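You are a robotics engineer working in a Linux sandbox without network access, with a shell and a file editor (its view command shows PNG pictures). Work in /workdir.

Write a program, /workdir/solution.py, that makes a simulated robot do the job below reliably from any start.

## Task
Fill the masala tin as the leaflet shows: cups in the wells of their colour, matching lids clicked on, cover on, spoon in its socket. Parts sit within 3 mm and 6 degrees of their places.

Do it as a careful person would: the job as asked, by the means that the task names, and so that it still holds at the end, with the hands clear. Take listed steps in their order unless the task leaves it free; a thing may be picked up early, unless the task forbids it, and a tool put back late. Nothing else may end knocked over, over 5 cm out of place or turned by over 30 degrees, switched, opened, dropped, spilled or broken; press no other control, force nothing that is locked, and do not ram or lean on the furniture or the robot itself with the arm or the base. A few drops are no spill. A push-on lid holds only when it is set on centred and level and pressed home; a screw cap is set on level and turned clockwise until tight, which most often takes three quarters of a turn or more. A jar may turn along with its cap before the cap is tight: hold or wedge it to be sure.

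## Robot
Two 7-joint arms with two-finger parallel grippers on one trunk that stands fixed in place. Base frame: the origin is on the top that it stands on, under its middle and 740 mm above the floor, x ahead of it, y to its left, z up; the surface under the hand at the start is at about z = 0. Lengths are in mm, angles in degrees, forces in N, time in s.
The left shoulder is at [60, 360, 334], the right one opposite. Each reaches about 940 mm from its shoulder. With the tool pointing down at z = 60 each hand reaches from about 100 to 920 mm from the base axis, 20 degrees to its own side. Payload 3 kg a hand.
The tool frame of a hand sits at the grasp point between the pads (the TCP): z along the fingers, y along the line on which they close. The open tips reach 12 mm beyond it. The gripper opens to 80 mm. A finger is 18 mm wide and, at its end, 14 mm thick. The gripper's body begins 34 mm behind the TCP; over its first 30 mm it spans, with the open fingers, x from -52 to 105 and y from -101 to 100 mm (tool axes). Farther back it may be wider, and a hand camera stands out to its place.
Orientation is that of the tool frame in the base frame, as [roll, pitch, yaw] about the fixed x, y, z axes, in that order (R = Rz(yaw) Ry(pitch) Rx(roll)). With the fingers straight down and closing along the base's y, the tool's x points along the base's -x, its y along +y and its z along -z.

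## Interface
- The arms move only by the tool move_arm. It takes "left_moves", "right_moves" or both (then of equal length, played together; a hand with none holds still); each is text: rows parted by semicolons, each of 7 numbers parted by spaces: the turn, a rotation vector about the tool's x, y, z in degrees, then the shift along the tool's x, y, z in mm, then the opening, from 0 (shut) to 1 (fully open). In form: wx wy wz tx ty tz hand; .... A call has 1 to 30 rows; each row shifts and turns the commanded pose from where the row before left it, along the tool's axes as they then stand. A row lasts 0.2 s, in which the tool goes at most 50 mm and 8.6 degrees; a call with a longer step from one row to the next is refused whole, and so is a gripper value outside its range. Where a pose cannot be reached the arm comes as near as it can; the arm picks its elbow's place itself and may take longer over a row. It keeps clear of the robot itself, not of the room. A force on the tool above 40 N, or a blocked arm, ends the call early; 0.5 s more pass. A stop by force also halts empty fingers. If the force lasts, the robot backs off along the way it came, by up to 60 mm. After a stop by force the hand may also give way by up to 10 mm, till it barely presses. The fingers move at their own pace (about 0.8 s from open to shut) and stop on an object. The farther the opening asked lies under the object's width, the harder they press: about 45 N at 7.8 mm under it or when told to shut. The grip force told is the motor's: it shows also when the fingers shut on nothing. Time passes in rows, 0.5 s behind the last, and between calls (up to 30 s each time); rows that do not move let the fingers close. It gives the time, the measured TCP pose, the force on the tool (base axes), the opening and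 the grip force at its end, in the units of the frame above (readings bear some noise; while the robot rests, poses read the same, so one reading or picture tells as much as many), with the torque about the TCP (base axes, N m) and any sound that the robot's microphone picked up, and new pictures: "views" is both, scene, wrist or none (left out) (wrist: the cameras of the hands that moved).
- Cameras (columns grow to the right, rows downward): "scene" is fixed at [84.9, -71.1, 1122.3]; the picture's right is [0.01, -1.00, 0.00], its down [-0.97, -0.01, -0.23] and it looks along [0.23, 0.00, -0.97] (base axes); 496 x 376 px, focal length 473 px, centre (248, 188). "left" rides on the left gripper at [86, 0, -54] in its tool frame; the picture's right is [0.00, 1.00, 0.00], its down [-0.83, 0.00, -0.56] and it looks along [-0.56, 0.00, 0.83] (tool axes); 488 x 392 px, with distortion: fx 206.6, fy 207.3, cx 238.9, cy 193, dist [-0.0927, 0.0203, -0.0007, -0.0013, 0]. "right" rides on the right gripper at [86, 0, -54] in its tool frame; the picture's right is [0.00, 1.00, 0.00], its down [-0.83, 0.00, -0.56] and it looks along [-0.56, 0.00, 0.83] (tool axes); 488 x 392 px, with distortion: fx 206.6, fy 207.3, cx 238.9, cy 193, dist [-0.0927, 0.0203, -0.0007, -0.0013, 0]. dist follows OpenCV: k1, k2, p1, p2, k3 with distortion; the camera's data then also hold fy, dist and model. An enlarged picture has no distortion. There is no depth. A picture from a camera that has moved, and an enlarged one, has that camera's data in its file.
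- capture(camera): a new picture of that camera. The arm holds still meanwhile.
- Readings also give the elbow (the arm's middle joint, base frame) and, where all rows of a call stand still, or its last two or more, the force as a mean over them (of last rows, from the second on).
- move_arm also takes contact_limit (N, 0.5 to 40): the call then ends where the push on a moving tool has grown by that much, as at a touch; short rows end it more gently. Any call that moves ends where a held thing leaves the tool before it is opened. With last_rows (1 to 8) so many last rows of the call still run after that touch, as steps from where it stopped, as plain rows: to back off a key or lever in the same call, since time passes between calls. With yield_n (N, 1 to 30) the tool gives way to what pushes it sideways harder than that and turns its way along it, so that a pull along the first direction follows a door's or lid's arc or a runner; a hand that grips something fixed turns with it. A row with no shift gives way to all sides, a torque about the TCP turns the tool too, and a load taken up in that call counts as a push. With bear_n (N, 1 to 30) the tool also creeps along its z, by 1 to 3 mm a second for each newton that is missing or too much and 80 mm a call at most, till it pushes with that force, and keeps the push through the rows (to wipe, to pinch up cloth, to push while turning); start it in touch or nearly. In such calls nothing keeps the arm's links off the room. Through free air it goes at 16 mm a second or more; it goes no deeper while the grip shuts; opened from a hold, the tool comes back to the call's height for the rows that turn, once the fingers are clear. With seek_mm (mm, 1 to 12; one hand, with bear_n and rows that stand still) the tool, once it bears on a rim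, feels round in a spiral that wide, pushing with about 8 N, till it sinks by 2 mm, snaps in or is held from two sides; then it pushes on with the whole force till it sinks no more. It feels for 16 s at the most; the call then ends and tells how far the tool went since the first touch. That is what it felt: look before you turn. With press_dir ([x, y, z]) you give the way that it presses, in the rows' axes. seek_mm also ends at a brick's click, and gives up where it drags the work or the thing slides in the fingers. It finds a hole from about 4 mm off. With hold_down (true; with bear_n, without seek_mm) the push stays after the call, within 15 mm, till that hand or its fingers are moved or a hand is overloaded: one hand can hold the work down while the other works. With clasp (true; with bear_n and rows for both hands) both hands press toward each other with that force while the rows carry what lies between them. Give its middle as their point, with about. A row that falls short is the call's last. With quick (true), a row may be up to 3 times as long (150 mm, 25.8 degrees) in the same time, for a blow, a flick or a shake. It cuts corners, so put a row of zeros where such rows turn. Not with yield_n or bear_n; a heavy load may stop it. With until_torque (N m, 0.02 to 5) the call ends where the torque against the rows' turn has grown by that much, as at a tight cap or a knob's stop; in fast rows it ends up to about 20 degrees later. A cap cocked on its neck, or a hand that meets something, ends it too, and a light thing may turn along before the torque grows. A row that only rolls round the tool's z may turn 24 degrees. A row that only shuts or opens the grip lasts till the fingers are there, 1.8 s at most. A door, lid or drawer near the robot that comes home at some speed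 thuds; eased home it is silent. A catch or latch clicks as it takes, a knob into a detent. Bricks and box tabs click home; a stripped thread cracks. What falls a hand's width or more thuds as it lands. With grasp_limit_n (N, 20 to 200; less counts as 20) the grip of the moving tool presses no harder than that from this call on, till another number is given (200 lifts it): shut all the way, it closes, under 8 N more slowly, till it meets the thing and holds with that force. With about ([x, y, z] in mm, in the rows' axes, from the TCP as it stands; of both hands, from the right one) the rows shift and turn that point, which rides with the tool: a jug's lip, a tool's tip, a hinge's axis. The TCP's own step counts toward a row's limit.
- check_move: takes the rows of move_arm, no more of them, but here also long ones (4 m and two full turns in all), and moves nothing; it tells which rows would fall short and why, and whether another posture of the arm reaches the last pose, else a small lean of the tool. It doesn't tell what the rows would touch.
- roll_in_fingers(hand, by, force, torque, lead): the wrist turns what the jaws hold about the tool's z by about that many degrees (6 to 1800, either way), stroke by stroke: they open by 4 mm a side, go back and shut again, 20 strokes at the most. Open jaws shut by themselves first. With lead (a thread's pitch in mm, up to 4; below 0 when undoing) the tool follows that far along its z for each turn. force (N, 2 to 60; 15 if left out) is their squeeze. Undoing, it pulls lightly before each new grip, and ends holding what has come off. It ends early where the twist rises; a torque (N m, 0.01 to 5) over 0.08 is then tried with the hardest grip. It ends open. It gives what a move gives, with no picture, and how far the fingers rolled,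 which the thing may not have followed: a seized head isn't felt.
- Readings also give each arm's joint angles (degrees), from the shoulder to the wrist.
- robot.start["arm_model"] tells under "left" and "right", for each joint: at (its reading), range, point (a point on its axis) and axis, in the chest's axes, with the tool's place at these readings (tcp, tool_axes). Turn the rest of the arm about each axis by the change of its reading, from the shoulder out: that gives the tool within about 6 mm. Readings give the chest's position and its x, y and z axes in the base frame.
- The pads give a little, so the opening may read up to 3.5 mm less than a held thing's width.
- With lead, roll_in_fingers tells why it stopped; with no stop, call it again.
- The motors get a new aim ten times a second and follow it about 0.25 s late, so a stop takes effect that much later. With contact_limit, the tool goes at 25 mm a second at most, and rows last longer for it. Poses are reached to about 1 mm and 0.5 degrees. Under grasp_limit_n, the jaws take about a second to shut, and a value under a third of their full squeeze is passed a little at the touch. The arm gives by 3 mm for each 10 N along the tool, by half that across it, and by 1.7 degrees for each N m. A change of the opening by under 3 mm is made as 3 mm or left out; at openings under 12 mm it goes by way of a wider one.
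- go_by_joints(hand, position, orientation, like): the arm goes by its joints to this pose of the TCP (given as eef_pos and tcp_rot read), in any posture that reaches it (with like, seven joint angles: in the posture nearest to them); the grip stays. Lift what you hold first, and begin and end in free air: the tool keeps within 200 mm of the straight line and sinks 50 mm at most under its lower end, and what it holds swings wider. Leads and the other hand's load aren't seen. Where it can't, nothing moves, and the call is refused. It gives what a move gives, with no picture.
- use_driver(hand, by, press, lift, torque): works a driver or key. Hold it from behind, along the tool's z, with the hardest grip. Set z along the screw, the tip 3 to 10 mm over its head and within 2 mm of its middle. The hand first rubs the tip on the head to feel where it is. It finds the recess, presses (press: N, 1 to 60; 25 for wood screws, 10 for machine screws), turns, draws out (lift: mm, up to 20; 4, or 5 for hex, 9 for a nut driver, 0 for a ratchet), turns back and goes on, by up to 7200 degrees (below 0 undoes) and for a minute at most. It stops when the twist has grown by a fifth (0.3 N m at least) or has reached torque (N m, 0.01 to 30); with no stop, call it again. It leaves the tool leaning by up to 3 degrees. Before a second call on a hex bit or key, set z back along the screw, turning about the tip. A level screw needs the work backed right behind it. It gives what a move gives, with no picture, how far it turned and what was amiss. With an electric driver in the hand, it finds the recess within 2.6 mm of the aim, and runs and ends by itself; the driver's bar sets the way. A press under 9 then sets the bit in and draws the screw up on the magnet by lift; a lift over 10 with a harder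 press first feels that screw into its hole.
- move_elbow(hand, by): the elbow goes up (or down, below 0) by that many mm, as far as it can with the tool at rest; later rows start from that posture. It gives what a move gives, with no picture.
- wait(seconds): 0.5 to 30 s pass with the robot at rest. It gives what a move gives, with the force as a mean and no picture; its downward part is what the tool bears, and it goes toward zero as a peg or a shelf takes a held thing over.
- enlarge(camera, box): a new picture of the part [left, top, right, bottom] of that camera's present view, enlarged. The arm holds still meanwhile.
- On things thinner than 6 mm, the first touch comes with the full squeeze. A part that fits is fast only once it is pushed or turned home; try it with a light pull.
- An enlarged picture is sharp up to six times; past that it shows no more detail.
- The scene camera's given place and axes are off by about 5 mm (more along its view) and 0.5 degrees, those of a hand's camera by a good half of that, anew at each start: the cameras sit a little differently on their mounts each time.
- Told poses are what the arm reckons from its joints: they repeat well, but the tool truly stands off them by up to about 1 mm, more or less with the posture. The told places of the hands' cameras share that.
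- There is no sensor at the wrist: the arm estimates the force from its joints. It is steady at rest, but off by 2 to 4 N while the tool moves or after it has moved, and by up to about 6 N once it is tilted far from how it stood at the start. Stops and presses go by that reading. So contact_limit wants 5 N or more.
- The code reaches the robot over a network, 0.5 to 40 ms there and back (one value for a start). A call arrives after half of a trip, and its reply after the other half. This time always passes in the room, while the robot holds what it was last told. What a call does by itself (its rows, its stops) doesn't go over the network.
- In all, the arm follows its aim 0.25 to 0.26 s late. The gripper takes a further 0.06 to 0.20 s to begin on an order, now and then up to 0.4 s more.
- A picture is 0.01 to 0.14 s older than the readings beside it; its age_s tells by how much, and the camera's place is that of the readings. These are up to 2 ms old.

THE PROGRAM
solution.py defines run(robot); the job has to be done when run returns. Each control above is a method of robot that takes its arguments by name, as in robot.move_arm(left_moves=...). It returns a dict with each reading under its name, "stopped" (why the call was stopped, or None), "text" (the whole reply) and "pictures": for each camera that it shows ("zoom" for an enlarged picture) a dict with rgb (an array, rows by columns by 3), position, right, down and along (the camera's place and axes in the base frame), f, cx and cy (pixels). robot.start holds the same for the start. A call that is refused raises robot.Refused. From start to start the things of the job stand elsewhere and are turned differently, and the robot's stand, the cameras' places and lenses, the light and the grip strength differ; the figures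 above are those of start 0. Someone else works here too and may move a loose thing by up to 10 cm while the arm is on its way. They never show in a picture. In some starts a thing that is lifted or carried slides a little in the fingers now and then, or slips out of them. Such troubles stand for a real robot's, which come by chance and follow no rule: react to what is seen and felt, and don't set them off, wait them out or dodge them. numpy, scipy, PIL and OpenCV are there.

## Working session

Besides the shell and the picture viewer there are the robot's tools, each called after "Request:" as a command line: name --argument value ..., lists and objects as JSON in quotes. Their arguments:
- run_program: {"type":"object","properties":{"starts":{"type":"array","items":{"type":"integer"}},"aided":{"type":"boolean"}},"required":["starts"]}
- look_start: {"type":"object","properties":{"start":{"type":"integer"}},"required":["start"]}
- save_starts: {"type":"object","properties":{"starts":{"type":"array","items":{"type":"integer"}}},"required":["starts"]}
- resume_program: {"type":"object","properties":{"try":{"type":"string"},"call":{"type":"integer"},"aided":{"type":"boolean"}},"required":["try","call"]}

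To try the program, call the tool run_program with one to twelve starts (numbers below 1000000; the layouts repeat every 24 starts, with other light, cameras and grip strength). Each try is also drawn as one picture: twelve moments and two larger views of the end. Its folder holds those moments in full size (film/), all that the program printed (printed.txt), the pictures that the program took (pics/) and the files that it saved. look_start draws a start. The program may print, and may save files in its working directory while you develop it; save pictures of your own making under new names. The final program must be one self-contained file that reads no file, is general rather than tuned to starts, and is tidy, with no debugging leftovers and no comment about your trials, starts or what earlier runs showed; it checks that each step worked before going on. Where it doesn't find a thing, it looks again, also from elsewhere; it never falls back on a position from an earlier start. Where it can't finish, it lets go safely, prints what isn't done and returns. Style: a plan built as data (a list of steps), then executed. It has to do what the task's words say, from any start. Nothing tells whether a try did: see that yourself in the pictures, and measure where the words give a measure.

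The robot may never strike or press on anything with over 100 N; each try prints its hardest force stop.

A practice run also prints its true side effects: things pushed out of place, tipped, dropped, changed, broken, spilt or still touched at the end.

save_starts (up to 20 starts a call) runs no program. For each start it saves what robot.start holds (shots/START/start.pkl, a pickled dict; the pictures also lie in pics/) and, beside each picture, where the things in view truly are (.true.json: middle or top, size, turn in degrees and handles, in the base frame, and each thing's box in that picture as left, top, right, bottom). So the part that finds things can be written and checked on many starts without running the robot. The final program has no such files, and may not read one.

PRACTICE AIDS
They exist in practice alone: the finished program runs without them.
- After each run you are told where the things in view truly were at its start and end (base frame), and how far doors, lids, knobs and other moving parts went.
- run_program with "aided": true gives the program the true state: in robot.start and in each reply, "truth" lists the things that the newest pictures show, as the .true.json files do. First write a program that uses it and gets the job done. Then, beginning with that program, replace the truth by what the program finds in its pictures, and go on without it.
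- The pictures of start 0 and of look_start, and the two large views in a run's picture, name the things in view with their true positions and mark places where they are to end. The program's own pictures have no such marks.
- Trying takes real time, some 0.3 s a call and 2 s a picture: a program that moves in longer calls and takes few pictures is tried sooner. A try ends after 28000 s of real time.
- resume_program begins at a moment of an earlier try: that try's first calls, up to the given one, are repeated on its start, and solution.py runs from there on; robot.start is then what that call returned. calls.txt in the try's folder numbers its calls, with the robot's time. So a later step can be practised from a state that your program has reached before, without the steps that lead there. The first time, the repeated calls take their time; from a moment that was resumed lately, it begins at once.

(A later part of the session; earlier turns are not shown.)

```bash
cd /workdir; cat src/50_view.py
```

```text
# ------------------------------------------------------- pictures and outlines

CLEAR_EDGE = 0.05                    # a step in tone that stands out of the grain
FLIP = (1, -1, -1)                   # turns a thing's axes upside down


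class View:
    """One picture of a hand's camera: where points fall in it, what hides them, and its edges."""

    def __init__(self, picture, arm, spheres):
        self.arm, self.spheres = arm, spheres
        self.size = np.array(picture["rgb"].shape[1::-1])
        self.told = np.array(picture["position"], float)
        self.axes = np.array([picture["right"], picture["down"], picture["along"]], float)
        self.focal = np.array([picture["f"], picture.get("fy", picture["f"])])
        self.centre = np.array([picture["cx"], picture["cy"]]) - 0.5
        self.lens = picture.get("dist", np.zeros(5))
        # Tones are logarithms of the colours, so that an edge is as strong in the shade as in the light.
        self.tone = np.log(cv2.GaussianBlur(picture["rgb"].astype(np.float32), (0, 0), 0.7) + 18)
        self.cast, self.tensors = np.zeros(3), {}

    @property
    def eye(self):
        return self.told + self.arm.mount @ self.axes

    def project(self, points):
        """Pixels of points; those that the lens doesn't take in fall far outside the picture."""
        local = (points - self.eye) @ self.axes.T
        depth = np.maximum(local[..., 2], 1e-3)
        x, y = local[..., 0] / depth, local[..., 1] / depth
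        k1, k2, p1, p2, _ = self.lens
        r2 = x * x + y * y
        gain = 1 + r2 * (k1 + k2 * r2)
        pixels = np.stack([x * gain + 2 * p1 * x * y + p2 * (r2 + 2 * x * x),
                           y * gain + 2 * p2 * x * y + p1 * (r2 + 2 * y * y)], -1) * self.focal + self.centre
        return np.where(r2[..., None] < 3.5, pixels, -1e3)

    def normals(self, points, tangents):
        """Pixels of an outline's points, and the outline's normals there."""
        pixels = self.project(points)
        along = self.project(points + 0.1 * tangents) - pixels
        return pixels, along[..., ::-1] * (1, -1) / (length(along)[..., None] + 1e-9)

    def scale(self, point):
        """Pixels to the mm at this point."""
        return self.focal[0] / length(point - self.eye)

    def sees(self, points, tubes=(), leaflet=None):
        """Which points lie in the picture, hidden neither by the robot nor by tubes (x, y, bore, radius, bottom, top)."""
        pixels, rays = self.project(points), self.eye - points
        clear = np.all((pixels > 2) & (pixels < self.size - 3), -1)
        towards = self.eye - self.spheres[:, :3]
        share = np.clip(rays @ towards.T / (rays * rays).sum(-1)[..., None], 0, 1)
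        missed = (towards * towards).sum(1) - share * (2 * rays @ towards.T - share * (rays * rays).sum(-1)[..., None])
        clear &= np.all(missed > self.spheres[:, 3] ** 2, -1)
        for x, y, bore, radius, bottom, top in tubes:
            low, high = (np.clip((z - points[..., 2]) / rays[..., 2], 0, 1)[..., None] for z in (bottom + 0.5, top - 0.5))
            first, last = (points[..., :2] - (x, y) + share * rays[..., :2] for share in (low, high))
            span = last - first
            nearest = first + span * np.clip(-(first * span).sum(-1) / ((span * span).sum(-1) + 1e-9), 0, 1)[..., None]
            clear &= ((low == high)[..., 0] | (length(nearest) > radius - 0.7)
                      | (np.maximum(length(first), length(last)) < bore + 0.7))
        if leaflet is not None:
            for share in np.linspace(0, 0.7, 15):
                clear &= leaflet.gap(at_height(points + share * rays, 0)) > 8
        return clear

    def edginess(self, pixels, normals, blur):
        """How clearly an edge runs across these normals, from -1 (it runs along them) to 1."""
        if blur not in self.tensors:
            self.tensors[blur] = edge_field(self.tone, blur)
        field = sample(self.tensors[blur], pixels)
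        return field[..., 0] * (normals[..., 0] ** 2 - normals[..., 1] ** 2) + field[..., 1] * 2 * normals.prod(-1)

    def nearest_edges(self, pixels, normals, reach):
        """How many pixels along each normal the likeliest edge lies, and how much to make of it."""
        steps = np.arange(-int(2 * reach) - 2, int(2 * reach) + 3) / 2
        profiles = sample(self.tone, pixels[:, None] + steps[:, None] * normals[:, None])
        slopes, steps = length(profiles[:, 4:] - profiles[:, :-4]), steps[2:-2]
        peaks = np.zeros_like(slopes)
        peaks[:, 1:-1] = slopes[:, 1:-1] * (slopes[:, 1:-1] >= np.maximum(slopes[:, 2:], slopes[:, :-2]))
        peaks = peaks ** 2 / (peaks ** 2 + (3 * CLEAR_EDGE) ** 2) * (1 - (steps / (reach + 0.5)) ** 2) ** 2
        return steps[peaks.argmax(1)], peaks.max(1)

    def tones(self, points, tubes=(), leaflet=None):
        """The tones at those of the points that it sees."""
        points = points[self.sees(points, tubes, leaflet)]
        return sample(self.tone, self.project(points)) if len(points) else np.zeros((0, 3))

    def balance(self, tubes, leaflet):
        """Take the camera's cast and exposure out of the tones, by what the bare table looks like."""
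        table = at_height(np.array(list(product(range(100, 600, 15), range(-600, 600, 15)))), 0)
        tones = self.tones(table[length(table - self.eye) < 2.5 * self.eye[2]], tubes, leaflet)
        self.cast = np.median(tones if len(tones) > 20 else self.tone.reshape(-1, 3), 0)
        self.tone -= self.cast


def sample(image, pixels):
    flat = pixels.reshape(-1, pixels.shape[-2], 2).astype(np.float32)
    return cv2.remap(image, flat, None, cv2.INTER_LINEAR, borderMode=cv2.BORDER_REPLICATE).reshape(*pixels.shape[:-1], -1)


def edge_field(tone, blur):
    """Edges as vectors at twice their normal's angle: near 1 long where they are clear, near 0 in grain."""
    smooth = cv2.GaussianBlur(tone, (0, 0), blur)
    gx, gy = (cv2.Sobel(smooth, -1, *order, scale=blur / 8) for order in ((1, 0), (0, 1)))
    xx, yy, xy = (gx * gx).sum(-1), (gy * gy).sum(-1), (gx * gy).sum(-1)
    return np.dstack([xx - yy, 2 * xy]) / (xx + yy + CLEAR_EDGE ** 2)[..., None]


def circle(radius, z, centre=(0, 0), spacing=3.0):
    """Points (with their tangents beside them) round a level circle."""
    angles = np.linspace(0, 360, max(12, int(2 * np.pi * radius / spacing)), endpoint=False)
    return np.hstack([at_height(radius * unit(angles) + centre, z), at_height(unit(angles + 90), 0)])


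def line(first, last, spacing=3.0):
    first, last = np.array(first, float), np.array(last, float)
    points = np.linspace(first, last, int(length(last - first) / spacing) + 2)
    return np.hstack([points, np.broadcast_to((last - first) / length(last - first), points.shape)])


def flanks(radius, first, last, eye):
    """The two edges of a rod between these points, as seen from the eye."""
    first, last = np.array(first, float), np.array(last, float)
    axis = (last - first) / length(last - first)
    towards = eye - first - (eye - first) @ axis * axis
    if length(towards) < 1.3 * radius:
        return np.zeros((0, 6))
    near, towards = radius / length(towards), towards / length(towards)
    offsets = [radius * (near * towards + side * np.sqrt(1 - near ** 2) * np.cross(axis, towards)) for side in (-1, 1)]
    return np.vstack([line(first + offset, last + offset) for offset in offsets])


def halves(radius, z, eye, centre=(0, 0), spacing=3.0):
    """The part of a level circle that faces the eye, and the part that faces away."""
    points = circle(radius, z, centre, spacing)
    near = ((eye[:2] - points[:, :2]) * (points[:, :2] - centre)).sum(1) > 0
    return points[near], points[~near]


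def bowl_edge(long, wide, spacing):
    """An edge of the rim of the spoon's bowl, but for where the handle joins it."""
    edge = circle(1, 0, spacing=spacing) * (long / 2, wide / 2, 1, long, wide, 1)
    edge[:, 3:] /= length(edge[:, 3:])[:, None]
    return edge[edge[:, 0] > -0.45 * long] + (BOWL_MIDDLE, 0, BOWL_RIM, 0, 0, 0)


def outline_of(kind, eye):
    """The edges of a kind of thing that show from an eye at this point, both in the thing's axes."""
    if kind == "cup":
        parts = [flanks(CUP_RADIUS, (0, 0, 3), (0, 0, CUP_HEIGHT - 3), eye), *halves(CUP_RADIUS - 0.2, 0.3, eye)[:1 + (eye[2] < -10)]]
        parts += ([circle(CUP_LIP, CUP_HEIGHT), circle(CUP_LIP - 1.5, CUP_HEIGHT - 1.3, spacing=5)] if eye[2] > CUP_HEIGHT + 10
                  else [halves(CUP_RADIUS - 0.5, CUP_HEIGHT, eye)[0]])
    elif kind == "lid" and eye[2] < 0:
        parts = [halves(LID_RADIUS, LID_TOP - 0.5, eye)[0], halves(LID_RADIUS, LID_PLUG, eye)[1],
                 circle(PLUG_RADIUS - 1, 0), halves(PLUG_RADIUS - 0.5, LID_PLUG, eye)[0]]
    elif kind == "lid":
        top = circle(LID_RADIUS, LID_TOP)
        parts = [top[top[:, :2] @ unit(bearing(eye)) > -0.88 * LID_RADIUS], halves(LID_RADIUS - 0.2, LID_PLUG, eye, spacing=2)[0],
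                 halves(LID_KNOB, LID_HEIGHT - 0.2, eye, spacing=2)[1], halves(LID_KNOB, LID_HEIGHT - 1.5, eye, spacing=2)[0]]
    elif kind == "cover":
        parts = [circle(COVER_WINDOW, COVER_TOP, spacing=6), circle(COVER_RADIUS - 0.5, COVER_TOP - 0.3, spacing=6),
                 halves(COVER_KNOB - 0.5, COVER_HEIGHT - 0.5, eye)[1]]
    elif kind == "spoon":
        parts = [flanks(np.interp(along + 5, *TAPER), (along, 0, 0), (along + 9, 0, 0), eye) for along in range(-38, 23, 12)]
        end = circle(HANDLE_RADIUS - 0.3, HANDLE_END + 0.3, spacing=2)[:, [2, 0, 1, 5, 3, 4]]
        parts += [end[end[:, 1:3] @ unit(bearing(eye[1:])) * np.sign(eye[0] - HANDLE_END) > 1.5],
                  bowl_edge(BOWL_LENGTH, BOWL_WIDTH, 0.25)]
    elif kind == "bowl":
        parts = [bowl_edge(BOWL_LENGTH, BOWL_WIDTH, 0.12), bowl_edge(*BOWL_HOLLOW, 0.12)]
    elif kind == "socket":
        parts = [circle(radius, SOCKET_TOP, (SOCKET_ARM, 0), 2) for radius in (SOCKET_RADIUS, SOCKET_BORE)]
    elif kind == "closed tin":
        parts = [outline_of("tin", eye), outline_of("cover", eye - (0, 0, TIN_LEDGE)) + (0, 0, TIN_LEDGE, 0, 0, 0)]
    else:
        parts = [outline_of("socket", eye)] + [circle(radius, RIM_TOP, spacing=6) for radius in (RIM_RADIUS, RIM_BORE)]
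        parts += [circle(WELL_RADIUS, WELL_TOP, centre, 4) for centre in WELLS]
        parts += [halves(LABEL_RADIUS, WELL_FLOOR + 0.5, eye, centre, 4)[1] for centre in WELLS]
    return np.vstack(parts)


def patches_of(thing, eye):
    """Patches (points in the thing's axes) whose colour tells the thing, each with the tone that it should have."""
    if thing.kind == "lid":
        return [(np.vstack([ring(radius, LID_TOP * (eye[2] > 0), 16) for radius in (15, 20)]), PAINTS[thing.spice][0])]
    if thing.kind == "cup":
        wall = np.vstack([ring(CUP_RADIUS, z, 24) for z in (14, 22, 30, 36)])
        facing = (wall[:, :2] * (eye - wall)[:, :2]).sum(1) > 0.2 * CUP_RADIUS * length(eye - wall)
        bottom = np.vstack([ring(radius, 0, 10) for radius in (5, 11)])
        mouth = bottom + (0, 0, CUP_HEIGHT)
        shown = bottom[bottom[:, 2] - 0.8 * length(eye[:2]) > eye[2]], wall[facing], mouth[mouth[:, 2] + 30 < eye[2]]
        return list(zip(shown, PAINTS[thing.spice]))
    if thing.kind == "spoon":
        return [(line((-35, y, z), (25, y, z))[:, :3], tone) for y, z, tone in ((0, 4, WOOD), (-20, -6, 0), (20, -6, 0))]
    return []


def tone_gap(seen, expected):
    """How unlike two tones are; light and shade count for little."""
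    gap = np.asarray(seen) - expected
    return length(gap - 0.7 * gap.mean(-1, keepdims=True))


def placed(outline, axes, origin):
    """An outline's points and tangents in the base frame, for one frame of a thing or a batch of them."""
    axes = np.swapaxes(axes, -1, -2)
    return outline[:, :3] @ axes + origin[..., None, :], outline[:, 3:] @ axes


class Sight:
    """The edges of a thing at about this place that some views should show, and their fit to the pictures."""

    def __init__(self, views, kind, place, tubes=(), leaflet=None, flipped=False):
        self.kind, self.place, self.parts, self.share = kind, np.array(place, float), [], 0.0
        self.hiding, self.flipped = (tubes, leaflet), flipped
        axes, origin = self.frame(self.place)
        for view in views:
            outline = outline_of(kind, (view.eye - origin) @ axes)
            points = placed(outline, axes, origin)[0]
            shown = view.sees(points, tubes, leaflet)
            self.share = max(self.share, shown.mean())
            if shown.sum() > 8:
                self.parts.append((view, outline[shown], view.scale(points[shown].mean(0))))
        self.lever = np.r_[1, 1, 1, 2 * [np.radians(np.sqrt(outline[:, :3].var(0).sum()))]]

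    def frame(self, places):
        """The thing's axes and origin at these places."""
        return thing_axes(places) * (FLIP if self.flipped else 1), places[..., :3]

    def match(self, places, step=0.0):
        """How well the edges lie on the pictures' at these places (which are step mm apart), up to 1."""
        total, count = np.zeros(places.shape[:-1]), 0
        for view, outline, scale in self.parts:
            blur = 2 ** (np.round(2 * np.log2(max(1, 0.6 * step * scale))) / 2)
            outline = outline[::1 + len(outline) // 90] if step else outline
            total += view.edginess(*view.normals(*placed(outline, *self.frame(places))), blur).sum(-1)
            count += len(outline)
        return total / max(count, 1)

    @property
    def score(self):
        return float(self.match(self.place))

    def misfit(self, thing):
        """How far the colours here are from the thing's."""
        (axes, origin), gaps = self.frame(self.place), []
        for patch in zip(*[patches_of(thing, (view.eye - origin) @ axes) for view, _, _ in self.parts]):
            tones = np.vstack([view.tones(origin + points @ axes.T, *self.hiding)
                               for (view, _, _), (points, _) in zip(self.parts, patch)])
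            if len(tones) > 4:
                gaps.append(tone_gap(np.median(tones, 0), patch[0][1]))
        return max(gaps, default=1.0 if thing.spice else 0.0)

    def search(self, span):
        """Go to the best place within this span of each of its five numbers, from coarse to fine."""
        span = np.array(span, float)
        extents = (2 * span * self.lever)[span > 0]
        step = max(1.5, (extents.prod() / 2500) ** (1 / len(extents)))
        counts = 2 * np.ceil(span * self.lever / step).astype(int) + 1
        places = self.place + np.array(list(product(*map(np.linspace, -span, span, counts))))
        around = np.array(list(product(*[(-1, 0, 1) if free else (0,) for free in span]))) / self.lever
        while True:
            places = places[np.argsort(-self.match(places, step))[:600 // len(around) // 4 + 4]]
            if step <= 1.5:
                self.place = places[0]
                return self
            step /= 2
            places = (places[:, None] + step * around).reshape(-1, 5)

    def refine(self, spread):
        """Pull the edges onto those near them; spread tells how far each number of the place may be off."""
        guess, spread = self.place, np.array(spread, float)
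        for reach in (2.2, 1.6, 1.2, 0.9, 0.7, 0.6):
            stiffness, pull = np.eye(5), (guess - self.place) / (spread + 1e-9)
            for view, outline, scale in self.parts:
                pixels, normals = view.normals(*placed(outline, *self.frame(self.place)))
                offsets, weights = view.nearest_edges(pixels, normals, max(reach * scale, 1.5))
                nudged = view.project(placed(outline, *self.frame(self.place + 0.05 * np.eye(5)))[0])
                rates = ((nudged - pixels) * normals).sum(-1).T / (0.05 * scale) * spread
                weighted = rates.T * weights * min(scale, 2.5) ** 2 / 2
                stiffness, pull = stiffness + weighted @ rates, pull + weighted @ offsets / scale
            self.place = self.place + np.linalg.solve(stiffness, pull) * spread
        return self


class Slant(Sight):
    """A Sight of a round thing that may lean any way: its numbers are the middle of its top and two angles of lean."""

    def frame(self, places):
        leans = at_height(places[..., 3:], 0)
        axes = Rotation.from_rotvec(leans.reshape(-1, 3), degrees=True).as_matrix().reshape(*leans.shape, 3)
        axes = axes * (FLIP if self.flipped else 1)
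        return axes, places[..., :3] - KINDS[self.kind].top * axes[..., 2]

    def settled(self, views, span, spread):
        """The best fit within this span, with the edges that show from there."""
        return Slant(views, self.kind, copy(self).search(span).place, *self.hiding, self.flipped).refine(spread)

    def reversed(self, views):
        """The best fit of the same shape with its ends swapped."""
        (axes, origin), kind = self.frame(self.place), KINDS[self.kind]
        top = origin + (2 * kind.waist - kind.top) * axes[:, 2]
        guess = Slant(views, self.kind, np.r_[top, self.place[3:]], *self.hiding, flipped=True)
        return guess.settled(views, (5, 5, 5, 6, 6), (4, 4, 4, 10, 10))

    @property
    def resting(self):
        """The thing's place in the usual terms."""
        axes, origin = self.frame(self.place)
        slant = np.degrees(np.arccos(axes[2, 2]))
        return np.r_[origin, bearing(axes[:2, 2]), slant] if slant else np.r_[origin[:2], origin[2] * (origin[2] > 3), 0, 0]
```

```bash
cd /workdir; cat src/60_eyes.py
```

```text
# ------------------------------------------------------------- finding things

# Level edges by which each kind of thing is first picked out on a chart.
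MARKS = {
    "tin": np.vstack([circle((RIM_RADIUS + RIM_BORE) / 2, RIM_TOP, spacing=1), circle(WELL_RADIUS, WELL_TOP, spacing=0.5)]),
    "cover": np.vstack([circle(radius, COVER_TOP, spacing=1) for radius in (COVER_WINDOW, COVER_RADIUS - 1)]),
    "cup": circle(CUP_LIP, CUP_HEIGHT, spacing=1),
    "lid": np.vstack([circle(LID_RADIUS, LID_TOP - 2, spacing=1), circle(LID_KNOB, LID_HEIGHT, spacing=1)]),
}
MARKS["closed tin"] = MARKS["cover"] + (0, 0, TIN_LEDGE, 0, 0, 0)
# The spoon is picked out by its shape: a patch of points round it, and which of them lie on it.
SPOON_PATCH = np.array(list(product(np.arange(HANDLE_END - 13, BOWL_END + 13, CELL), np.arange(-21, 22, CELL))))
SPOON_SHAPE = 1.0 * ((np.abs(SPOON_PATCH[:, 1]) < np.interp(SPOON_PATCH[:, 0], *TAPER, left=0, right=0))
                     | (length((SPOON_PATCH - (BOWL_MIDDLE, 0)) / (BOWL_LENGTH, BOWL_WIDTH)) < 0.5))
PLAIN, SURE, DOUBTFUL, GONE = 0.7, 0.45, 0.35, 0.25      # for a Sight's score
OFF_COLOUR, OTHER_COLOUR = 0.36, 0.6      # for its misfit, on the bare table and among reflections


def look_alikes(kind, place):
    """Other places at which a thing shows many of the same edges: the spoon end for end, the tin a well further on."""
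    if kind == "spoon":
        return [place + (*(BOWL_END + HANDLE_END) * unit(place[3]), 0, 180, 0)]
    return [place + (*WELL_RING * unit(place[3] + turn), 0, 0, 0) for turn in range(30, 360, 60) if kind == "tin"]


def credit(fit, thing):
    """Of two fits that are alike, the nearer and more upright one is likelier; but an upright lid fits far better, by its knob."""
    slant, away = fit.resting[4], length((fit.place - thing.place)[:2])
    return fit.score - fit.misfit(thing) / 4 - (slant + away) / 3000 + 0.14 * (thing.kind == "lid" and slant > LYING)


class Eyes:
    """Takes pictures with the hands' cameras, and keeps the bench up to date from them."""

    def __init__(self, arms, bench):
        self.arms, self.bench = arms, bench

    def look(self, arm, box=None):
        reply = arm.call("capture", camera=arm.side) if box is None else arm.call("enlarge", camera=arm.side, box=box)
        picture = reply["pictures"][arm.side if box is None else "zoom"]
        pads = [(x, side * (arm.width / 2 + y), z, 6) for side, x, y, z in product((-1, 1), (-5, 5), (6, 13), (7.5, 0, -7))]
        hand = np.vstack([hand_spheres(arm.width), pads])
        hand[:, :3] = hand[:, :3] @ arm.axes.T + arm.measured[:3]
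        spheres = [POST_FOOT, POST_POLE, hand]
        for each in self.arms:
            links, grip = each.chain.spheres(each.joints[None], each.width)
            spheres += [links[0]] if each is arm else [links[0], grip[0]]
        spheres = np.vstack(spheres)
        view = View(picture, arm, spheres[length(spheres[:, :3] - picture["position"]) > spheres[:, 3] + 15])
        for each in self.arms:
            if each.held:
                each.held.place = each.hold.place(each.measured)
        if box is None:
            view.balance(self.bench.tubes(), None)
        return view

    def look_closely(self, arm, point, zoom=2.2):
        """A picture, and an enlarged one about this point."""
        wide = self.look(arm)
        half = wide.size / (2 * zoom)
        middle = np.clip(wide.project(point), half, wide.size - half)
        close = self.look(arm, [int(edge) for edge in np.r_[middle - half, middle + half]])
        close.tone -= wide.cast
        return [wide, close]

    def shape(self, thing):
        return "closed tin" if thing.kind == "tin" and self.bench.things["cover"].home else thing.kind

    def sight(self, views, thing, place=None, shape=None):
        place = thing.place if place is None else place
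        bench = self.bench.with_tin(place) if thing.kind == "tin" else self.bench
        return Sight(views, shape or self.shape(thing), place, bench.tubes(bench.things[thing.name]), bench.leaflet)

    def find_leaflet(self, views):
        """It hides a strip of the table as wide as itself."""
        bare, half = Chart(views).bareness(), LEAFLET_WIDTH / 2
        points = np.array(list(product(np.arange(-half - 29, half + 30, CELL), np.arange(-59, 30, CELL))))
        hidden = (np.abs(points[:, 0]) < half) & (points[:, 1] < 0)
        weights = np.where(hidden, -0.5 / hidden.sum(), 0.5 / (~hidden).sum())
        found = peaks(lambda heading: correlate(bare, points @ [unit(heading), unit(heading + 90)], weights),
                      np.arange(60, 120, 1.5), 0.5, 1)
        if not found:
            raise Trouble("the leaflet wasn't seen")
        self.bench.leaflet = Leaflet(found[0][:2], found[0][3], half + 8)

    def candidates(self, views, thing, most):
        """Sights of what may be a thing of this kind on the table, away from the known things."""
        chart, spoon = Chart(views, self.bench.tubes(thing), self.bench.leaflet), thing.kind == "spoon"
        if spoon:
            warmth = chart.warmth(HANDLE_RADIUS)
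            places = peaks(lambda heading: likeness(warmth, SPOON_PATCH @ [unit(heading), unit(heading + 90)], SPOON_SHAPE),
                           range(0, 360, 8), 0.6, most)
        else:
            places = peaks(lambda heading: chart.scores(MARKS[self.shape(thing)], heading),
                           (0 if thing.place is None else thing.place[3],), 0.25, most)
        for place in places:
            sight = self.sight(views, thing, raised(place, HANDLE_RADIUS * spoon))
            turn = {"spoon": 8, "tin": 30}.get(thing.kind, 0)
            sight = self.sight(views, thing, sight.search((7, 7, 0, turn, 0)).place).refine((5, 5, 0, turn, 0))
            if sight.share > 0.55 and sight.score > (DOUBTFUL if spoon else SURE) and self.is_free(thing, sight.place):
                yield sight

    def is_free(self, thing, place):
        """No thing that is known takes up this place."""
        x, y, _, radius, _ = np.array(Thing(thing.kind, place=place).columns()).T
        return not any(np.any(np.hypot(x - there[0], y - there[1]) < radius + there[3] - 12)
                       for other in self.bench.trusted(thing) for there in other.columns() if there[4] > place[2] + 8)

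    def find(self, views, kinds=("cover", "tin", "cup", "lid", "spoon")):
        """Give each lost thing that these views show its place."""
        for kind in kinds:
            lost = [thing for thing in self.bench.lost() if thing.kind == kind]
            if not lost:
                continue
            sights = list(self.candidates(views, lost[0], len(lost) + 9))
            misfits = np.array([[sight.misfit(thing) for sight in sights] for thing in lost])
            for i, j in zip(*linear_sum_assignment(np.minimum(misfits, 0.6) - [sight.score for sight in sights])):
                if misfits[i, j] < OFF_COLOUR:
                    self.bench.put(lost[i], sights[j].place)

    def guesses(self, views, thing, within):
        """Where a fallen thing may be: where its level edges show at some height; for a cup on its side, its colour."""
        hiding, top = (self.bench.tubes(thing), self.bench.leaflet), KINDS[thing.kind].top
        chart = Chart(views, *hiding)
        upright = [raised(place, z + top) for z in range(0, 64, 9) for place in
                   peaks(lambda heading: chart.scores(MARKS[thing.kind] + (0, 0, z, 0, 0, 0), heading), (0,), 0.12, 12)]
        lying = [np.r_[place[:2] + top / 2 * unit(heading), z, 85 * unit(heading + 90)]
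                 for z in (CUP_RADIUS, CUP_RADIUS + 12) if thing.kind == "cup"
                 for place in peaks(lambda heading: chart.tint(z + 10, PAINTS[thing.spice][0]), (0,), 0.2, 4)
                 for heading in range(0, 360, 30)]
        for places, most in ((upright, 6), (lying, 5)):
            slants = [Slant(views, thing.kind, place, *hiding) for place in places if self.is_likely(thing, place, within)]
            chosen = []
            for slant in sorted(slants, key=lambda slant: slant.misfit(thing) - slant.match(slant.place, 6)):
                if len(chosen) < most and all(length((slant.place - other)[:3]) > 14 for other in chosen):
                    chosen.append(slant.place)
                    yield slant

    def is_likely(self, thing, top, within):
        """A fallen thing with its top here would be near where it fell, and wouldn't be just another one."""
        others = [raised(other.place, KINDS[other.kind].top) for other in self.bench.trusted(thing) if other.kind == thing.kind]
        return length((top - thing.place)[:2]) < within and all(length((top - other)[:3] * (1, 1, 0.6)) > 14 for other in others)

    def is_possible(self, thing, place):
        """At this place a round thing would be sunk neither in the table nor in another thing."""
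        kind, axis = KINDS[thing.kind], thing_axes(place)[:, 2]
        lowest = place[2] + min(0, kind.top * axis[2]) - kind.columns[0][2] * length(axis[:2])
        waist = place[:3] + kind.waist * axis
        return lowest > -7 and not any(bore <= length(waist[:2] - (x, y)) < radius - 5 and waist[2] < top - 3
                                       for x, y, bore, radius, _, top in self.bench.tubes(thing))

    def find_fallen(self, views, thing, within=260):
        """Look for a round thing that may lie askew or on others; tells whether it was found."""
        fits = []
        for guess in self.guesses(views, thing, within):
            fit = guess.settled(views, (9, 9, 8, 25, 25), (4, 4, 4, 10, 10))
            if length(fit.place[3:]) < 15:
                level = Slant(views, thing.kind, fit.place * (1, 1, 1, 0, 0), *guess.hiding)
                level = level.settled(views, (4, 4, 6, 0, 0), (3, 3, 3, 0, 0))
                fit = level if level.score > fit.score - 0.04 else fit
            else:
                fit = max(fit, fit.settled(views, (6, 6, 6, 18, 18), (4, 4, 4, 10, 10)), key=lambda fit: fit.score)
            fits += [fit, fit.reversed(views)] if thing.spice and fit.score > DOUBTFUL else [fit]
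        fits = [fit for fit in fits if fit.share > 0.5 and fit.score > SURE and fit.misfit(thing) < OTHER_COLOUR
                and self.is_likely(thing, fit.place, within) and self.is_possible(thing, fit.resting)]
        if fits:
            self.bench.put(thing, max(fits, key=lambda fit: credit(fit, thing)).resting)
        return bool(fits)

    def calibrate(self, views):
        """Seen from several sides the tin has to stand in one place, which tells how the cameras are mounted."""
        tin = self.bench.tin
        sights = {view: self.sight([view], tin).search((9, 9, 9, 4, 0)).refine((10, 10, 10, 5, 0)) for view in views}
        good = [view for view in views if sights[view].score > DOUBTFUL]
        while len(good) >= 3:
            # The unknowns are each camera's shift, which is drawn toward zero, and the tin's x and y.
            rates = np.vstack([np.hstack([-view.axes.T * (view.arm is arm) for arm in self.arms] + [np.eye(3, 2)]) for view in good])
            seen = np.hstack([sights[view].place[:3] for view in good])
            solution = np.linalg.lstsq(np.vstack([rates, 0.1 * np.eye(6, 8)]), np.r_[seen, np.zeros(6)], rcond=None)[0]
            errors = length((rates @ solution - seen).reshape(-1, 3))
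            if errors.max() < 2.5:
                for arm, shift in zip(self.arms, solution[:6].reshape(2, 3)):
                    arm.mount = arm.mount + shift
                self.bench.put(tin, np.r_[solution[6:], 0, np.median([sights[view].place[3] for view in good]), 0])
                return
            del good[errors.argmax()]
        tin.lost = True
        raise Trouble("the tin isn't where it was")

    def find_socket(self, views):
        """The wells repeat every sixth of a turn; the socket tells which way the tin faces."""
        tin = self.bench.tin
        self.bench.put(tin, max(turned(tin.place, tin.place[3] + np.arange(0, 360, 60)),
                                key=lambda place: self.sight(views, tin, place, "socket").search((3, 3, 0, 0, 0)).score))

    def read_wells(self, views):
        """Tell each spice's well by the colour of its label."""
        tin, label = self.bench.tin.place, np.vstack([ring(radius, WELL_FLOOR, 12) for radius in (8, 14)])
        tones = [np.median(np.vstack([view.tones(tin[:3] + (label + (*well, 0)) @ thing_axes(tin).T) for view in views]), 0)
                 for well in WELLS]
        gaps = [[tone_gap(tone, paints[0]) for tone in tones] for paints in PAINTS.values()]
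        self.bench.wells = dict(zip(PAINTS, WELLS[linear_sum_assignment(gaps)[1]]))

    def confirm(self, views, thing, span=8):
        """Look for a thing about where it should be, and note its exact place; tells whether it is there."""
        turn = {"spoon": 8, "tin": 4}.get(thing.kind, 0)
        sight = self.sight(views, thing).search((span, span, 0, turn, 0)).refine((5, 5, 0, turn, 0))
        thing.lost = sight.score < (DOUBTFUL if turn else SURE) or sight.misfit(thing) > OTHER_COLOUR
        for place in look_alikes(thing.kind, sight.place) if sight.score < PLAIN else ():
            thing.lost |= self.sight(views, thing, place).search((span, span, 0, turn, 0)).score > sight.score
        if not thing.lost:
            self.bench.put(thing, sight.place)
        return not thing.lost

    def review(self, views, target):
        """Make sure of a thing that is to be taken, and of the loose things in plain view round it."""
        self.confirm(views, target)
        eye = views[0].eye
        for thing in self.bench.known(target):
            sight, away = self.sight(views, thing), length(thing.place[:2] - eye[:2])
            if thing.home or away > 350:
                continue
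            if thing.kind in ("tin", "cover"):
                thing.lost |= sight.share > 0.3 and sight.search((8, 8, 0, 0, 0)).score < GONE
            elif length((thing.place - target.place)[:2]) < 170 and away < 1.2 * eye[2] and sight.share > 0.85:
                self.confirm(views, thing)
        if self.bench.lost():
            raise Trouble(f"not where it was: {', '.join(thing.name for thing in self.bench.lost())}")

    def in_hand(self, views, arm):
        """See how the thing sits in the fingers: as it was taken, unless it has clearly slid down. Tells if it is face down."""
        thing = arm.held
        depth = any(view.arm is not arm for view in views)          # with both cameras on it, its height shows too
        end_on = thing.kind == "spoon" and not depth
        sight = max((Sight(views, thing.kind, thing.place, flipped=flipped).search((3, 3 + depth, 4 * depth, 0, 0))
                     .refine((2.5, 2.5, 2.5 if depth else 0.7, 0, 0.7)) for flipped in {False, thing.kind == "spoon"}),
                    key=lambda sight: sight.score - 0.04 * sight.flipped)
        if not end_on:
            half = max(0, KINDS[thing.kind].columns[-1][3] + FINGERTIPS - arm.hold.offset[2]) / 2      # of the way out of the grip
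            slid = Sight(views, thing.kind, raised(thing.place, 2 - half), flipped=sight.flipped).search((8, 8, half + 2, 0, 14))
            slid = Sight(views, thing.kind, slid.place, flipped=sight.flipped).refine((3, 3, 3, 0, 4))
            sight = slid if slid.score > max(sight.score, DOUBTFUL) + 0.18 else sight
        if sight.score < GONE:
            raise Trouble(f"the {thing.name} sits badly in the fingers")
        if end_on:      # along its line of sight the camera tells no better than was known, so go halfway
            ahead = unit(thing.place[3])
            sight.place[:2] -= ahead * (ahead @ (sight.place - thing.place)[:2]) / 2
        thing.place = sight.place
        arm.hold = arm.hold.between(thing.place, arm.measured)
        return sight.flipped
```

```bash
cd /workdir; cat src/70_job.py
```

```text
# -------------------------------------------------------------------- the job

# Rounds of places to look at the table from, for the left hand: x, y, z, the headings that will do, pitch.
SURVEYS = [
    [(410, 130, 340, (0,), 0), (410, 130, 340, (0,), 34), (410, 480, 340, (0,), 34)],
    [(x, y, 260, (180, 135, 225, 90, 270, 0), 0) for x, y in ((250, 100), (250, 600), (480, 350), (480, 0))],
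    [(x, y, 200, (270, 90, 315, 45, 180, 0), 15) for x, y in ((200, 50), (350, 300), (450, 560), (200, 620), (450, 100))],
]
# Where the spoon is tried on its socket, ahead of the aim and beside it: it is least sure along the camera's line of sight.
SOCKET_TRIES = ((0, 0), (2.3, 0), (-2.3, 0), (4.6, 0), (-4.6, 0), (1.2, 2), (1.2, -2))
TOUCH = 8.0                          # N at which a careful descent ends
CLICK_FORCES = (10, 14, 18, 22, 26, 30)      # N, rising in small steps so that a lid doesn't slam home
ATTEMPTS = 14


def outlooks(point, heading, height, pitch=0):
    """Poses from which a hand's camera looks down at a point from about this side, the best first."""
    aims = turned(np.r_[point[:2], 0, 0, pitch], heading + np.array([0, 20, -20]))
    aims[:, :3] += 20 * tool_axes(aims)[..., 0]
    return np.vstack([backed(aims, height + rise) for rise in (0, 50, 100)])


class Job:
    """The steps of the plan, and the moves that they are made of."""

    def __init__(self, robot):
        self.arms = [Arm(robot, side) for side in SIDES]
        self.bench = Bench()
        self.planner = Planner(self.arms, self.bench)
        self.eyes = Eyes(self.arms, self.bench)
        self.due = []                # the things whose turn has come, the latest first

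    # ---- getting about with an empty hand

    def travel(self, arm, goal):
        """Go to this posture: if need be after rising, and at a pinch leaving it to the robot to keep clear of itself."""
        for margin, rise in product((BODY_MARGIN, -BODY_MARGIN), (0, 50, 100, 100, 150)):
            if rise and self.planner.is_clear(arm, [raised(arm.pose, rise)], None, arm.opening):
                arm.slide(raised(arm.pose, rise))
            route = self.planner.route(arm, goal, margin)
            if route:
                for posture in route:
                    arm.swing(posture)
                return
        raise Trouble(f"no clear way for the {arm.side} arm")

    def park(self, arm):
        if np.abs(arm.joints - self.planner.parked[arm]).max() > 10:
            self.travel(arm, self.planner.parked[arm])

    def go(self, arm, posture):
        self.park(self.planner.other(arm))
        self.travel(arm, posture)

    def stand_at(self, arm, poses):
        """Go to the best of these poses; tells whether one could be reached."""
        posture = self.planner.outlook(arm, np.array(poses, float))
        if posture is not None:
            self.go(arm, posture)
        return posture is not None

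    def survey(self, stations):
        views = []
        for arm in self.arms:
            self.park(self.planner.other(arm))
            arm.fingers(FULL_OPENING)
            views += [self.eyes.look(arm) for x, y, z, headings, pitch in stations
                      if self.stand_at(arm, [(x, y, z, heading, pitch) * MIRROR[arm.side] for heading in headings])]
        return views

    def look_round(self, arm, point, height=130, pitches=(0,)):
        """Views of a point from four sides, each at the first of these pitches that the arm can take there."""
        arm.fingers(FULL_OPENING)
        return [self.eyes.look(arm) for heading in (0, 90, 180, 270)
                if any(self.stand_at(arm, outlooks(point, heading, height, pitch)) for pitch in pitches)]

    def study_tin(self):
        """Look at the tin from all sides with both cameras; gives those views."""
        views = [view for arm in self.arms for view in self.look_round(arm, self.bench.tin.place)]
        self.eyes.calibrate(views)
        self.eyes.find_socket(views)
        return views

    def look_near(self, thing):
        """Look for a round thing about where it was last known to be, and once more if it shows off to the side."""
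        for height in (170, 140):
            spot, views = thing.place, []
            for arm in sorted(self.arms, key=lambda arm: abs(length(spot[:2] - arm.chain.base) - 450)):
                if len(views) < 3:
                    views += self.look_round(arm, spot, height, (0, 20, -20, 40))
            thing.lost = len(views) < 2 or not self.eyes.find_fallen(views, thing)
            if thing.lost or not thing.place[2] or length((thing.place - spot)[:2]) < 30:
                return

    def find_lost(self):
        """Look for what is lost, from more and more places."""
        def fallen():
            return [thing for thing in self.bench.lost() if thing.place is not None and thing.kind in ("cup", "lid", "cover")]

        for thing in fallen():
            self.look_near(thing)
        for stations in SURVEYS:
            lost = self.bench.lost()
            if not lost:
                return
            views = self.survey(stations)
            self.eyes.find(views)
            for thing in fallen():
                if self.eyes.find_fallen(views, thing, within=np.inf):
                    self.look_near(thing)
            if self.bench.tin in lost and not self.bench.tin.lost:
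                self.study_tin()
        if self.bench.lost():
            raise Trouble(f"not found: {', '.join(thing.name for thing in self.bench.lost())}")

    # ---- taking and leaving things

    def approach(self, arm, thing, pose):
        if arm.slide(pose, touch=TOUCH) and length((arm.measured - pose)[:3]) > 3:
            thing.lost = True
            raise Trouble(f"the hand met something over the {thing.name}")

    def take(self, thing, transfer):
        """Look at the thing from close by, grip it and lift it; gives the rest of the way."""
        arm, hold, headings = transfer.arm, transfer.hold, [transfer.heading]
        self.planner.failed.append((arm, hold.on(thing, headings)[0]))
        self.park(self.planner.other(arm))
        arm.fingers(hold.opening)
        self.go(arm, transfer.posture)
        self.eyes.review(self.eyes.look_closely(arm, thing.middle, KINDS[thing.kind].zoom), thing)

        grasp, way = arm.unwound(hold.on(thing, headings)[0]), arm.unwound(transfer.way)
        way[0, [0, 1, 3, 4]] = grasp[[0, 1, 3, 4]]
        descent = [backed(grasp, HOVER), grasp]
        if not self.planner.is_clear(arm, descent, thing, hold.opening) or not arm.in_reach([*descent, *way[:-1]]):
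            raise Trouble(f"no room to take the {thing.name} that way")
        arm.slide(descent[0])
        arm.way_out = descent[0]
        self.approach(arm, thing, backed(grasp, LAST_LOOK, 0))
        if not self.eyes.confirm([self.eyes.look(arm)], thing, 5):
            raise Trouble(f"the {thing.name} isn't where it was")
        place = hold.facing(thing, headings)[0]
        self.approach(arm, thing, arm.unwound(hold.hand(place)))
        if thing.kind == "spoon" and abs(wrap(place[3] - thing.place[3])) > 8:      # turn it into line, and let it settle
            arm.fingers(0)
            arm.fingers(hold.width + LOOSE)
        if not arm.grip(thing, place, hold):
            thing.lost = True
            raise Trouble(f"the {thing.name} wasn't between the fingers")
        self.planner.failed.pop()
        arm.slide(way[0], shift=25)
        return way[1:]

    def let_go(self, arm):
        thing, arm.held = arm.held, None
        thing.place = arm.hold.place(arm.measured)
        arm.way_out = raised(arm.pose, max(30, FREE_HEIGHT - arm.pose[2]))
        arm.fingers(round(arm.width + LOOSE))
        arm.withdraw()

    def hand_over(self, giver):
        """The other hand takes the spoon by its bowl, so that it can hang straight down; gives that arm and its way on."""
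        spoon, taker = giver.held, self.planner.other(giver)
        spoon.place = giver.hold.place(giver.measured)
        posture = self.planner.outlook(taker, backed(BY_THE_BOWL.hand(spoon.place), HOVER)[None], parked=False)
        if posture is None:
            raise Trouble("no room to hand the spoon over")
        views = self.eyes.look_closely(giver, spoon.place[:3], 1.5)[1:]
        taker.fingers(BY_THE_BOWL.opening)
        self.travel(taker, posture)
        taker.way_out = taker.pose
        face_down = self.eyes.in_hand(views + self.eyes.look_closely(taker, spoon.middle, 2.5), giver)
        if taker.slide(taker.unwound(BY_THE_BOWL.hand(spoon.place)), touch=TOUCH) or not taker.grip(spoon, spoon.place, BY_THE_BOWL):
            raise Trouble("the spoon's bowl wasn't between the fingers")
        giver.held = None
        giver.fingers(giver.hold.opening)
        with suppress(Trouble):      # as far as it reaches
            giver.slide(backed(giver.pose, 130), shift=20)
            retreat = giver.unwound(RETREAT * MIRROR[taker.side])
            if self.planner.is_clear(giver, [retreat], None, giver.opening):
                giver.slide(retreat)
        self.park(giver)
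        home = self.bench.home(spoon)
        way = self.planner.onward(taker, turned(home, [home[3] + 180 * face_down]))
        if way is None:
            raise Trouble("no way on with the spoon")
        return taker, way

    def set_down(self, arm, way, anywhere=False):
        """Bring what the hand holds along the way to its end, and leave it there if it meets the table."""
        thing, goal = arm.held, way[-1]
        arm.slide(*way[:-1])
        if not arm.slide(raised(goal, 12), shift=5, touch=TOUCH):
            arm.slide(raised(goal, -5), shift=1.2, touch=6)
        if arm.measured[2] > goal[2] + 8 and not (anywhere or arm.hold.anyhow):
            self.bench.doubt(arm.hold.place(arm.measured), thing)
            arm.slide(way[-2], shift=20)
            raise Trouble(f"something lies where the {thing.name} was to go")
        self.let_go(arm)
        thing.lost = thing.place[2] > 25 or abs(thing.place[4]) > 40 or arm.hold.anyhow
        thing.place[[2, 4]] = HANDLE_RADIUS * (thing.kind == "spoon"), 0

    def shift_aside(self, thing):
        """Lay a thing elsewhere, or else a loose one that hems it in; failing that, take it anyhow, or a cup out of its well."""
        near = self.planner.in_the_way(thing)
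        for mover, anyhow in [(thing, False), *((other, False) for other in near if not other.home),
                              (thing, True), *((other, False) for other in near if other.home)]:
            transfer = self.planner.aside(mover, anyhow)
            if transfer:
                mover.home = False
                self.set_down(transfer.arm, self.take(mover, transfer))
                self.planner.failed.clear()
                return
        self.planner.failed.clear()
        raise Trouble(f"no way to take the {thing.name}")

    def fetch(self, thing):
        """Take a thing so that it can be brought home; gives the arm and the rest of its way."""
        for _ in range(6):
            self.find_lost()
            transfer = self.planner.homeward(thing)
            if transfer:
                break
            self.shift_aside(thing)
        else:
            raise Trouble(f"no way to bring the {thing.name} home")
        arm, way = transfer.arm, self.take(thing, transfer)
        if thing.kind != "spoon":
            return arm, way
        arm.slide(*way)
        return self.hand_over(arm)

    # ---- seating things

    def aim(self, arm):
        """With the thing held over its seat, look at both; gives the hand's pose that seats it."""
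        thing, tin = arm.held, self.bench.tin
        heading = arm.hold.place(arm.measured)[3]
        seat = raised(self.bench.home(thing), KINDS[thing.kind].entry)
        views = self.eyes.look_closely(arm, (seat[:3] + arm.hold.place(arm.measured)[:3]) / 2, min(2.2, KINDS[thing.kind].zoom))
        self.eyes.in_hand(views, arm)
        if not self.eyes.confirm(views, tin):
            raise Trouble("the tin isn't where it was")
        goal = turned(self.bench.home(thing), [heading])[0]
        if thing.kind == "lid":
            cup = self.bench.things[f"{thing.spice} cup"]
            sight = self.eyes.sight(views, cup).search((3, 3, 0, 0, 0)).refine((2, 2, 1, 0, 0))
            goal[:2] = (goal[:2] + sight.place[:2]) / 2
        elif thing.kind == "spoon":
            goal[:2] += self.eyes.sight(views, tin, shape="socket").refine((2, 2, 0, 0, 0)).place[:2] - tin.place[:2]
        return arm.hold.hand(goal)

    def lower_in(self, arm, goal):
        """Bring a round thing down into its seat, feeling for it if need be; tells whether it went home."""
        entry, lid = KINDS[arm.held.kind].entry, arm.held.kind == "lid"
        if arm.slide(raised(goal, entry + 4), shift=5, touch=TOUCH) and arm.measured[2] > goal[2] + entry + 6:
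            return False
        arm.settle(raised(goal, entry + 4))
        arm.snapped = False
        arm.slide(raised(goal, 1 if arm.held.kind == "cup" else -3), shift=2.5, touch=TOUCH)
        for force, seek in ((TOUCH, None), (12, 5)):
            if not arm.snapped and arm.measured[2] > goal[2] + 3:
                arm.press(force, seek=seek)
        for _ in range(2):
            if lid and not arm.snapped and arm.measured[2] < goal[2] + 3:
                arm.press(*CLICK_FORCES)
        return arm.snapped if lid else arm.measured[2] < goal[2] + 3

    def stand_in(self, arm, goal):
        """Try the spoon on its socket, here and round about, so lightly that it won't turn in the fingers."""
        entry = KINDS["spoon"].entry
        for ahead, aside in SOCKET_TRIES:
            over = goal + (*ahead * unit(goal[3]) + aside * unit(goal[3] + 90), entry + 8, 0, 0)
            if arm.slide(over, shift=5, touch=TOUCH):
                break
            arm.settle(over)
            arm.slide(raised(over, -entry - 11), shift=1.5, touch=6)
            if goal[2] + 6 < arm.measured[2] < goal[2] + entry - 10:
                arm.press(10)
            if arm.measured[2] < goal[2] + 9:
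                return True
            arm.slide(over, shift=10)
        return False

    def is_home(self, views, thing):
        sight = self.eyes.sight(views, thing).search((3, 3, 0, 0, 0)).refine((2, 2, 0, 0, 0))
        return sight.score > DOUBTFUL and length((sight.place - thing.place)[:2]) < 5.5

    def bring_home(self, thing):
        arm, way = self.fetch(thing)
        arm.slide(*way[:-1])
        for _ in range(1 if thing.kind == "spoon" else 3):
            goal = self.aim(arm)
            over = np.r_[goal[:2], way[-2, 2], goal[3:]]
            arm.slide(over, shift=20)
            if (self.stand_in if thing.kind == "spoon" else self.lower_in)(arm, goal):
                break
            arm.slide(over, shift=10)
        else:
            raise Trouble(f"the {thing.name} wouldn't go home")
        self.let_go(arm)
        thing.home = True
        self.bench.put(thing, self.bench.home(thing))
        if not self.is_home([self.eyes.look(arm)], thing):
            views = self.look_round(arm, thing.place)
            if not (self.eyes.confirm(views, self.bench.tin, 12) and self.is_home(views, thing)):
                thing.home, thing.lost = False, True
                raise Trouble(f"the {thing.name} doesn't sit right")

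    # ---- the steps

    def draw_back(self):
        for arm in self.arms:
            arm.slide(np.array([min(arm.pose[0], 440), arm.pose[1], 340, 0, 0]))

    def study(self):
        """Find the leaflet and the tin, calibrate both cameras on the tin, then find all the parts."""
        views = self.survey(SURVEYS[0])
        self.eyes.find_leaflet(views)
        self.eyes.find(views, ("cover", "tin"))
        if self.bench.tin.lost:
            raise Trouble("the tin wasn't found")
        close = self.study_tin()
        self.eyes.read_wells(close)
        self.bench.things["cover"].lost = True
        self.eyes.find(views + close[::2])
        self.find_lost()

    def lay_ready(self, name):
        """Lay a thing where it can still be taken when the tin is full."""
        thing = self.bench.things[name]
        self.find_lost()
        transfer = None if self.planner.is_handy(thing) else self.planner.aside(thing)
        if transfer:
            self.set_down(transfer.arm, self.take(thing, transfer))

    def seat(self, name):
        """Bring a thing home, and after it any that had to make room."""
        self.due.insert(0, self.bench.things[name])
        while missing := [thing for thing in self.due if not thing.home]:
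            self.bring_home(missing[0])

    def square_up(self, name):
        """Look at the standing spoon's bowl from two sides, and turn it in its socket till it faces the right way."""
        spoon = self.bench.things[name]
        self.seat(name)
        arm, home = min(self.arms, key=lambda arm: length((arm.measured - spoon.place)[:2])), self.bench.home(spoon)
        bowl = BY_THE_BOWL.hand(home)
        arm.fingers(BY_THE_BOWL.opening)
        for _ in range(3):
            views = [self.eyes.look_closely(arm, bowl[:3], 4)[1] for side in (45, -45)
                     if self.stand_at(arm, outlooks(bowl, bowl[3] + side, 140))]
            if not views:
                return
            sight = max((Sight(views, "bowl", place).search((1.5, 1.5, 1.5, 0, 0)).refine((2, 2, 2, 6, 1))
                         for place in turned(home, home[3] + np.arange(-32, 33, 4))), key=lambda sight: sight.score)
            grasp, turn = BY_THE_BOWL.hand(sight.place) * (1, 1, 1, 1, 0), home[3] - sight.place[3]
            if sight.score < DOUBTFUL or abs(turn) < 3 or not self.stand_at(arm, [raised(grasp, 46)]):
                return
            arm.way_out = arm.pose
            if not arm.slide(arm.unwound(grasp), touch=TOUCH) and arm.grip(spoon, sight.place, BY_THE_BOWL):
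                spoon.home = False
                arm.slide(arm.pose + (0, 0, 0, turn, 0))
                self.let_go(arm)
                spoon.home = True
            arm.withdraw()
            arm.fingers(BY_THE_BOWL.opening)

    def clear_away(self):
        for arm in self.arms:
            self.park(arm)

    # ---- when a step has failed

    def recover(self):
        """Leave both hands empty and in free air."""
        for arm in self.arms:
            if arm.slipped:
                thing, arm.held = arm.held, None
                thing.place, thing.lost = np.r_[arm.measured[:2], 0, 0, 0], True
                arm.way_out = raised(arm.pose, max(10, 150 - arm.pose[2]))
            arm.withdraw()
        for arm in self.arms:
            if arm.held:
                with suppress(Trouble):
                    self.park(self.planner.other(arm))
                self.set_down(arm, self.planner.put_away(arm), anywhere=True)


LEAFLET_CUPS = ("masala", "fennel", "chilli", "turmeric", "coriander", "cumin", "mustard")
LEAFLET_LIDS = ("fennel", "chilli", "turmeric", "masala", "coriander", "cumin", "mustard")

PLAN = [
    ("draw the hands back", Job.draw_back),
    ("find the parts", Job.study),
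    ("lay the spoon ready", Job.lay_ready, "spoon"),
    *((f"{spice} cup into its well", Job.seat, f"{spice} cup") for spice in LEAFLET_CUPS),
    *((f"{spice} lid onto its cup", Job.seat, f"{spice} lid") for spice in LEAFLET_LIDS),
    ("cover onto the tin", Job.seat, "cover"),
    ("spoon into its socket", Job.seat, "spoon"),
    ("spoon facing as shown", Job.square_up, "spoon"),
    ("hands clear", Job.clear_away),
]


def attempt(job, title, step, *arguments):
    """Do a step, trying again after trouble; tells whether it got done."""
    for _ in range(ATTEMPTS):
        try:
            job.recover()
            step(job, *arguments)
            return True
        except Trouble as trouble:
            print(f"{title}: {trouble}")
    return False


def run(robot):
    job = Job(robot)
    for done, step in enumerate(PLAN):
        if not attempt(job, *step):
            attempt(job, "hands clear", Job.clear_away)
            print("Not done:", "; ".join(title for title, *_ in PLAN[done:]))
            return
    print("The masala tin is filled and closed.")
```

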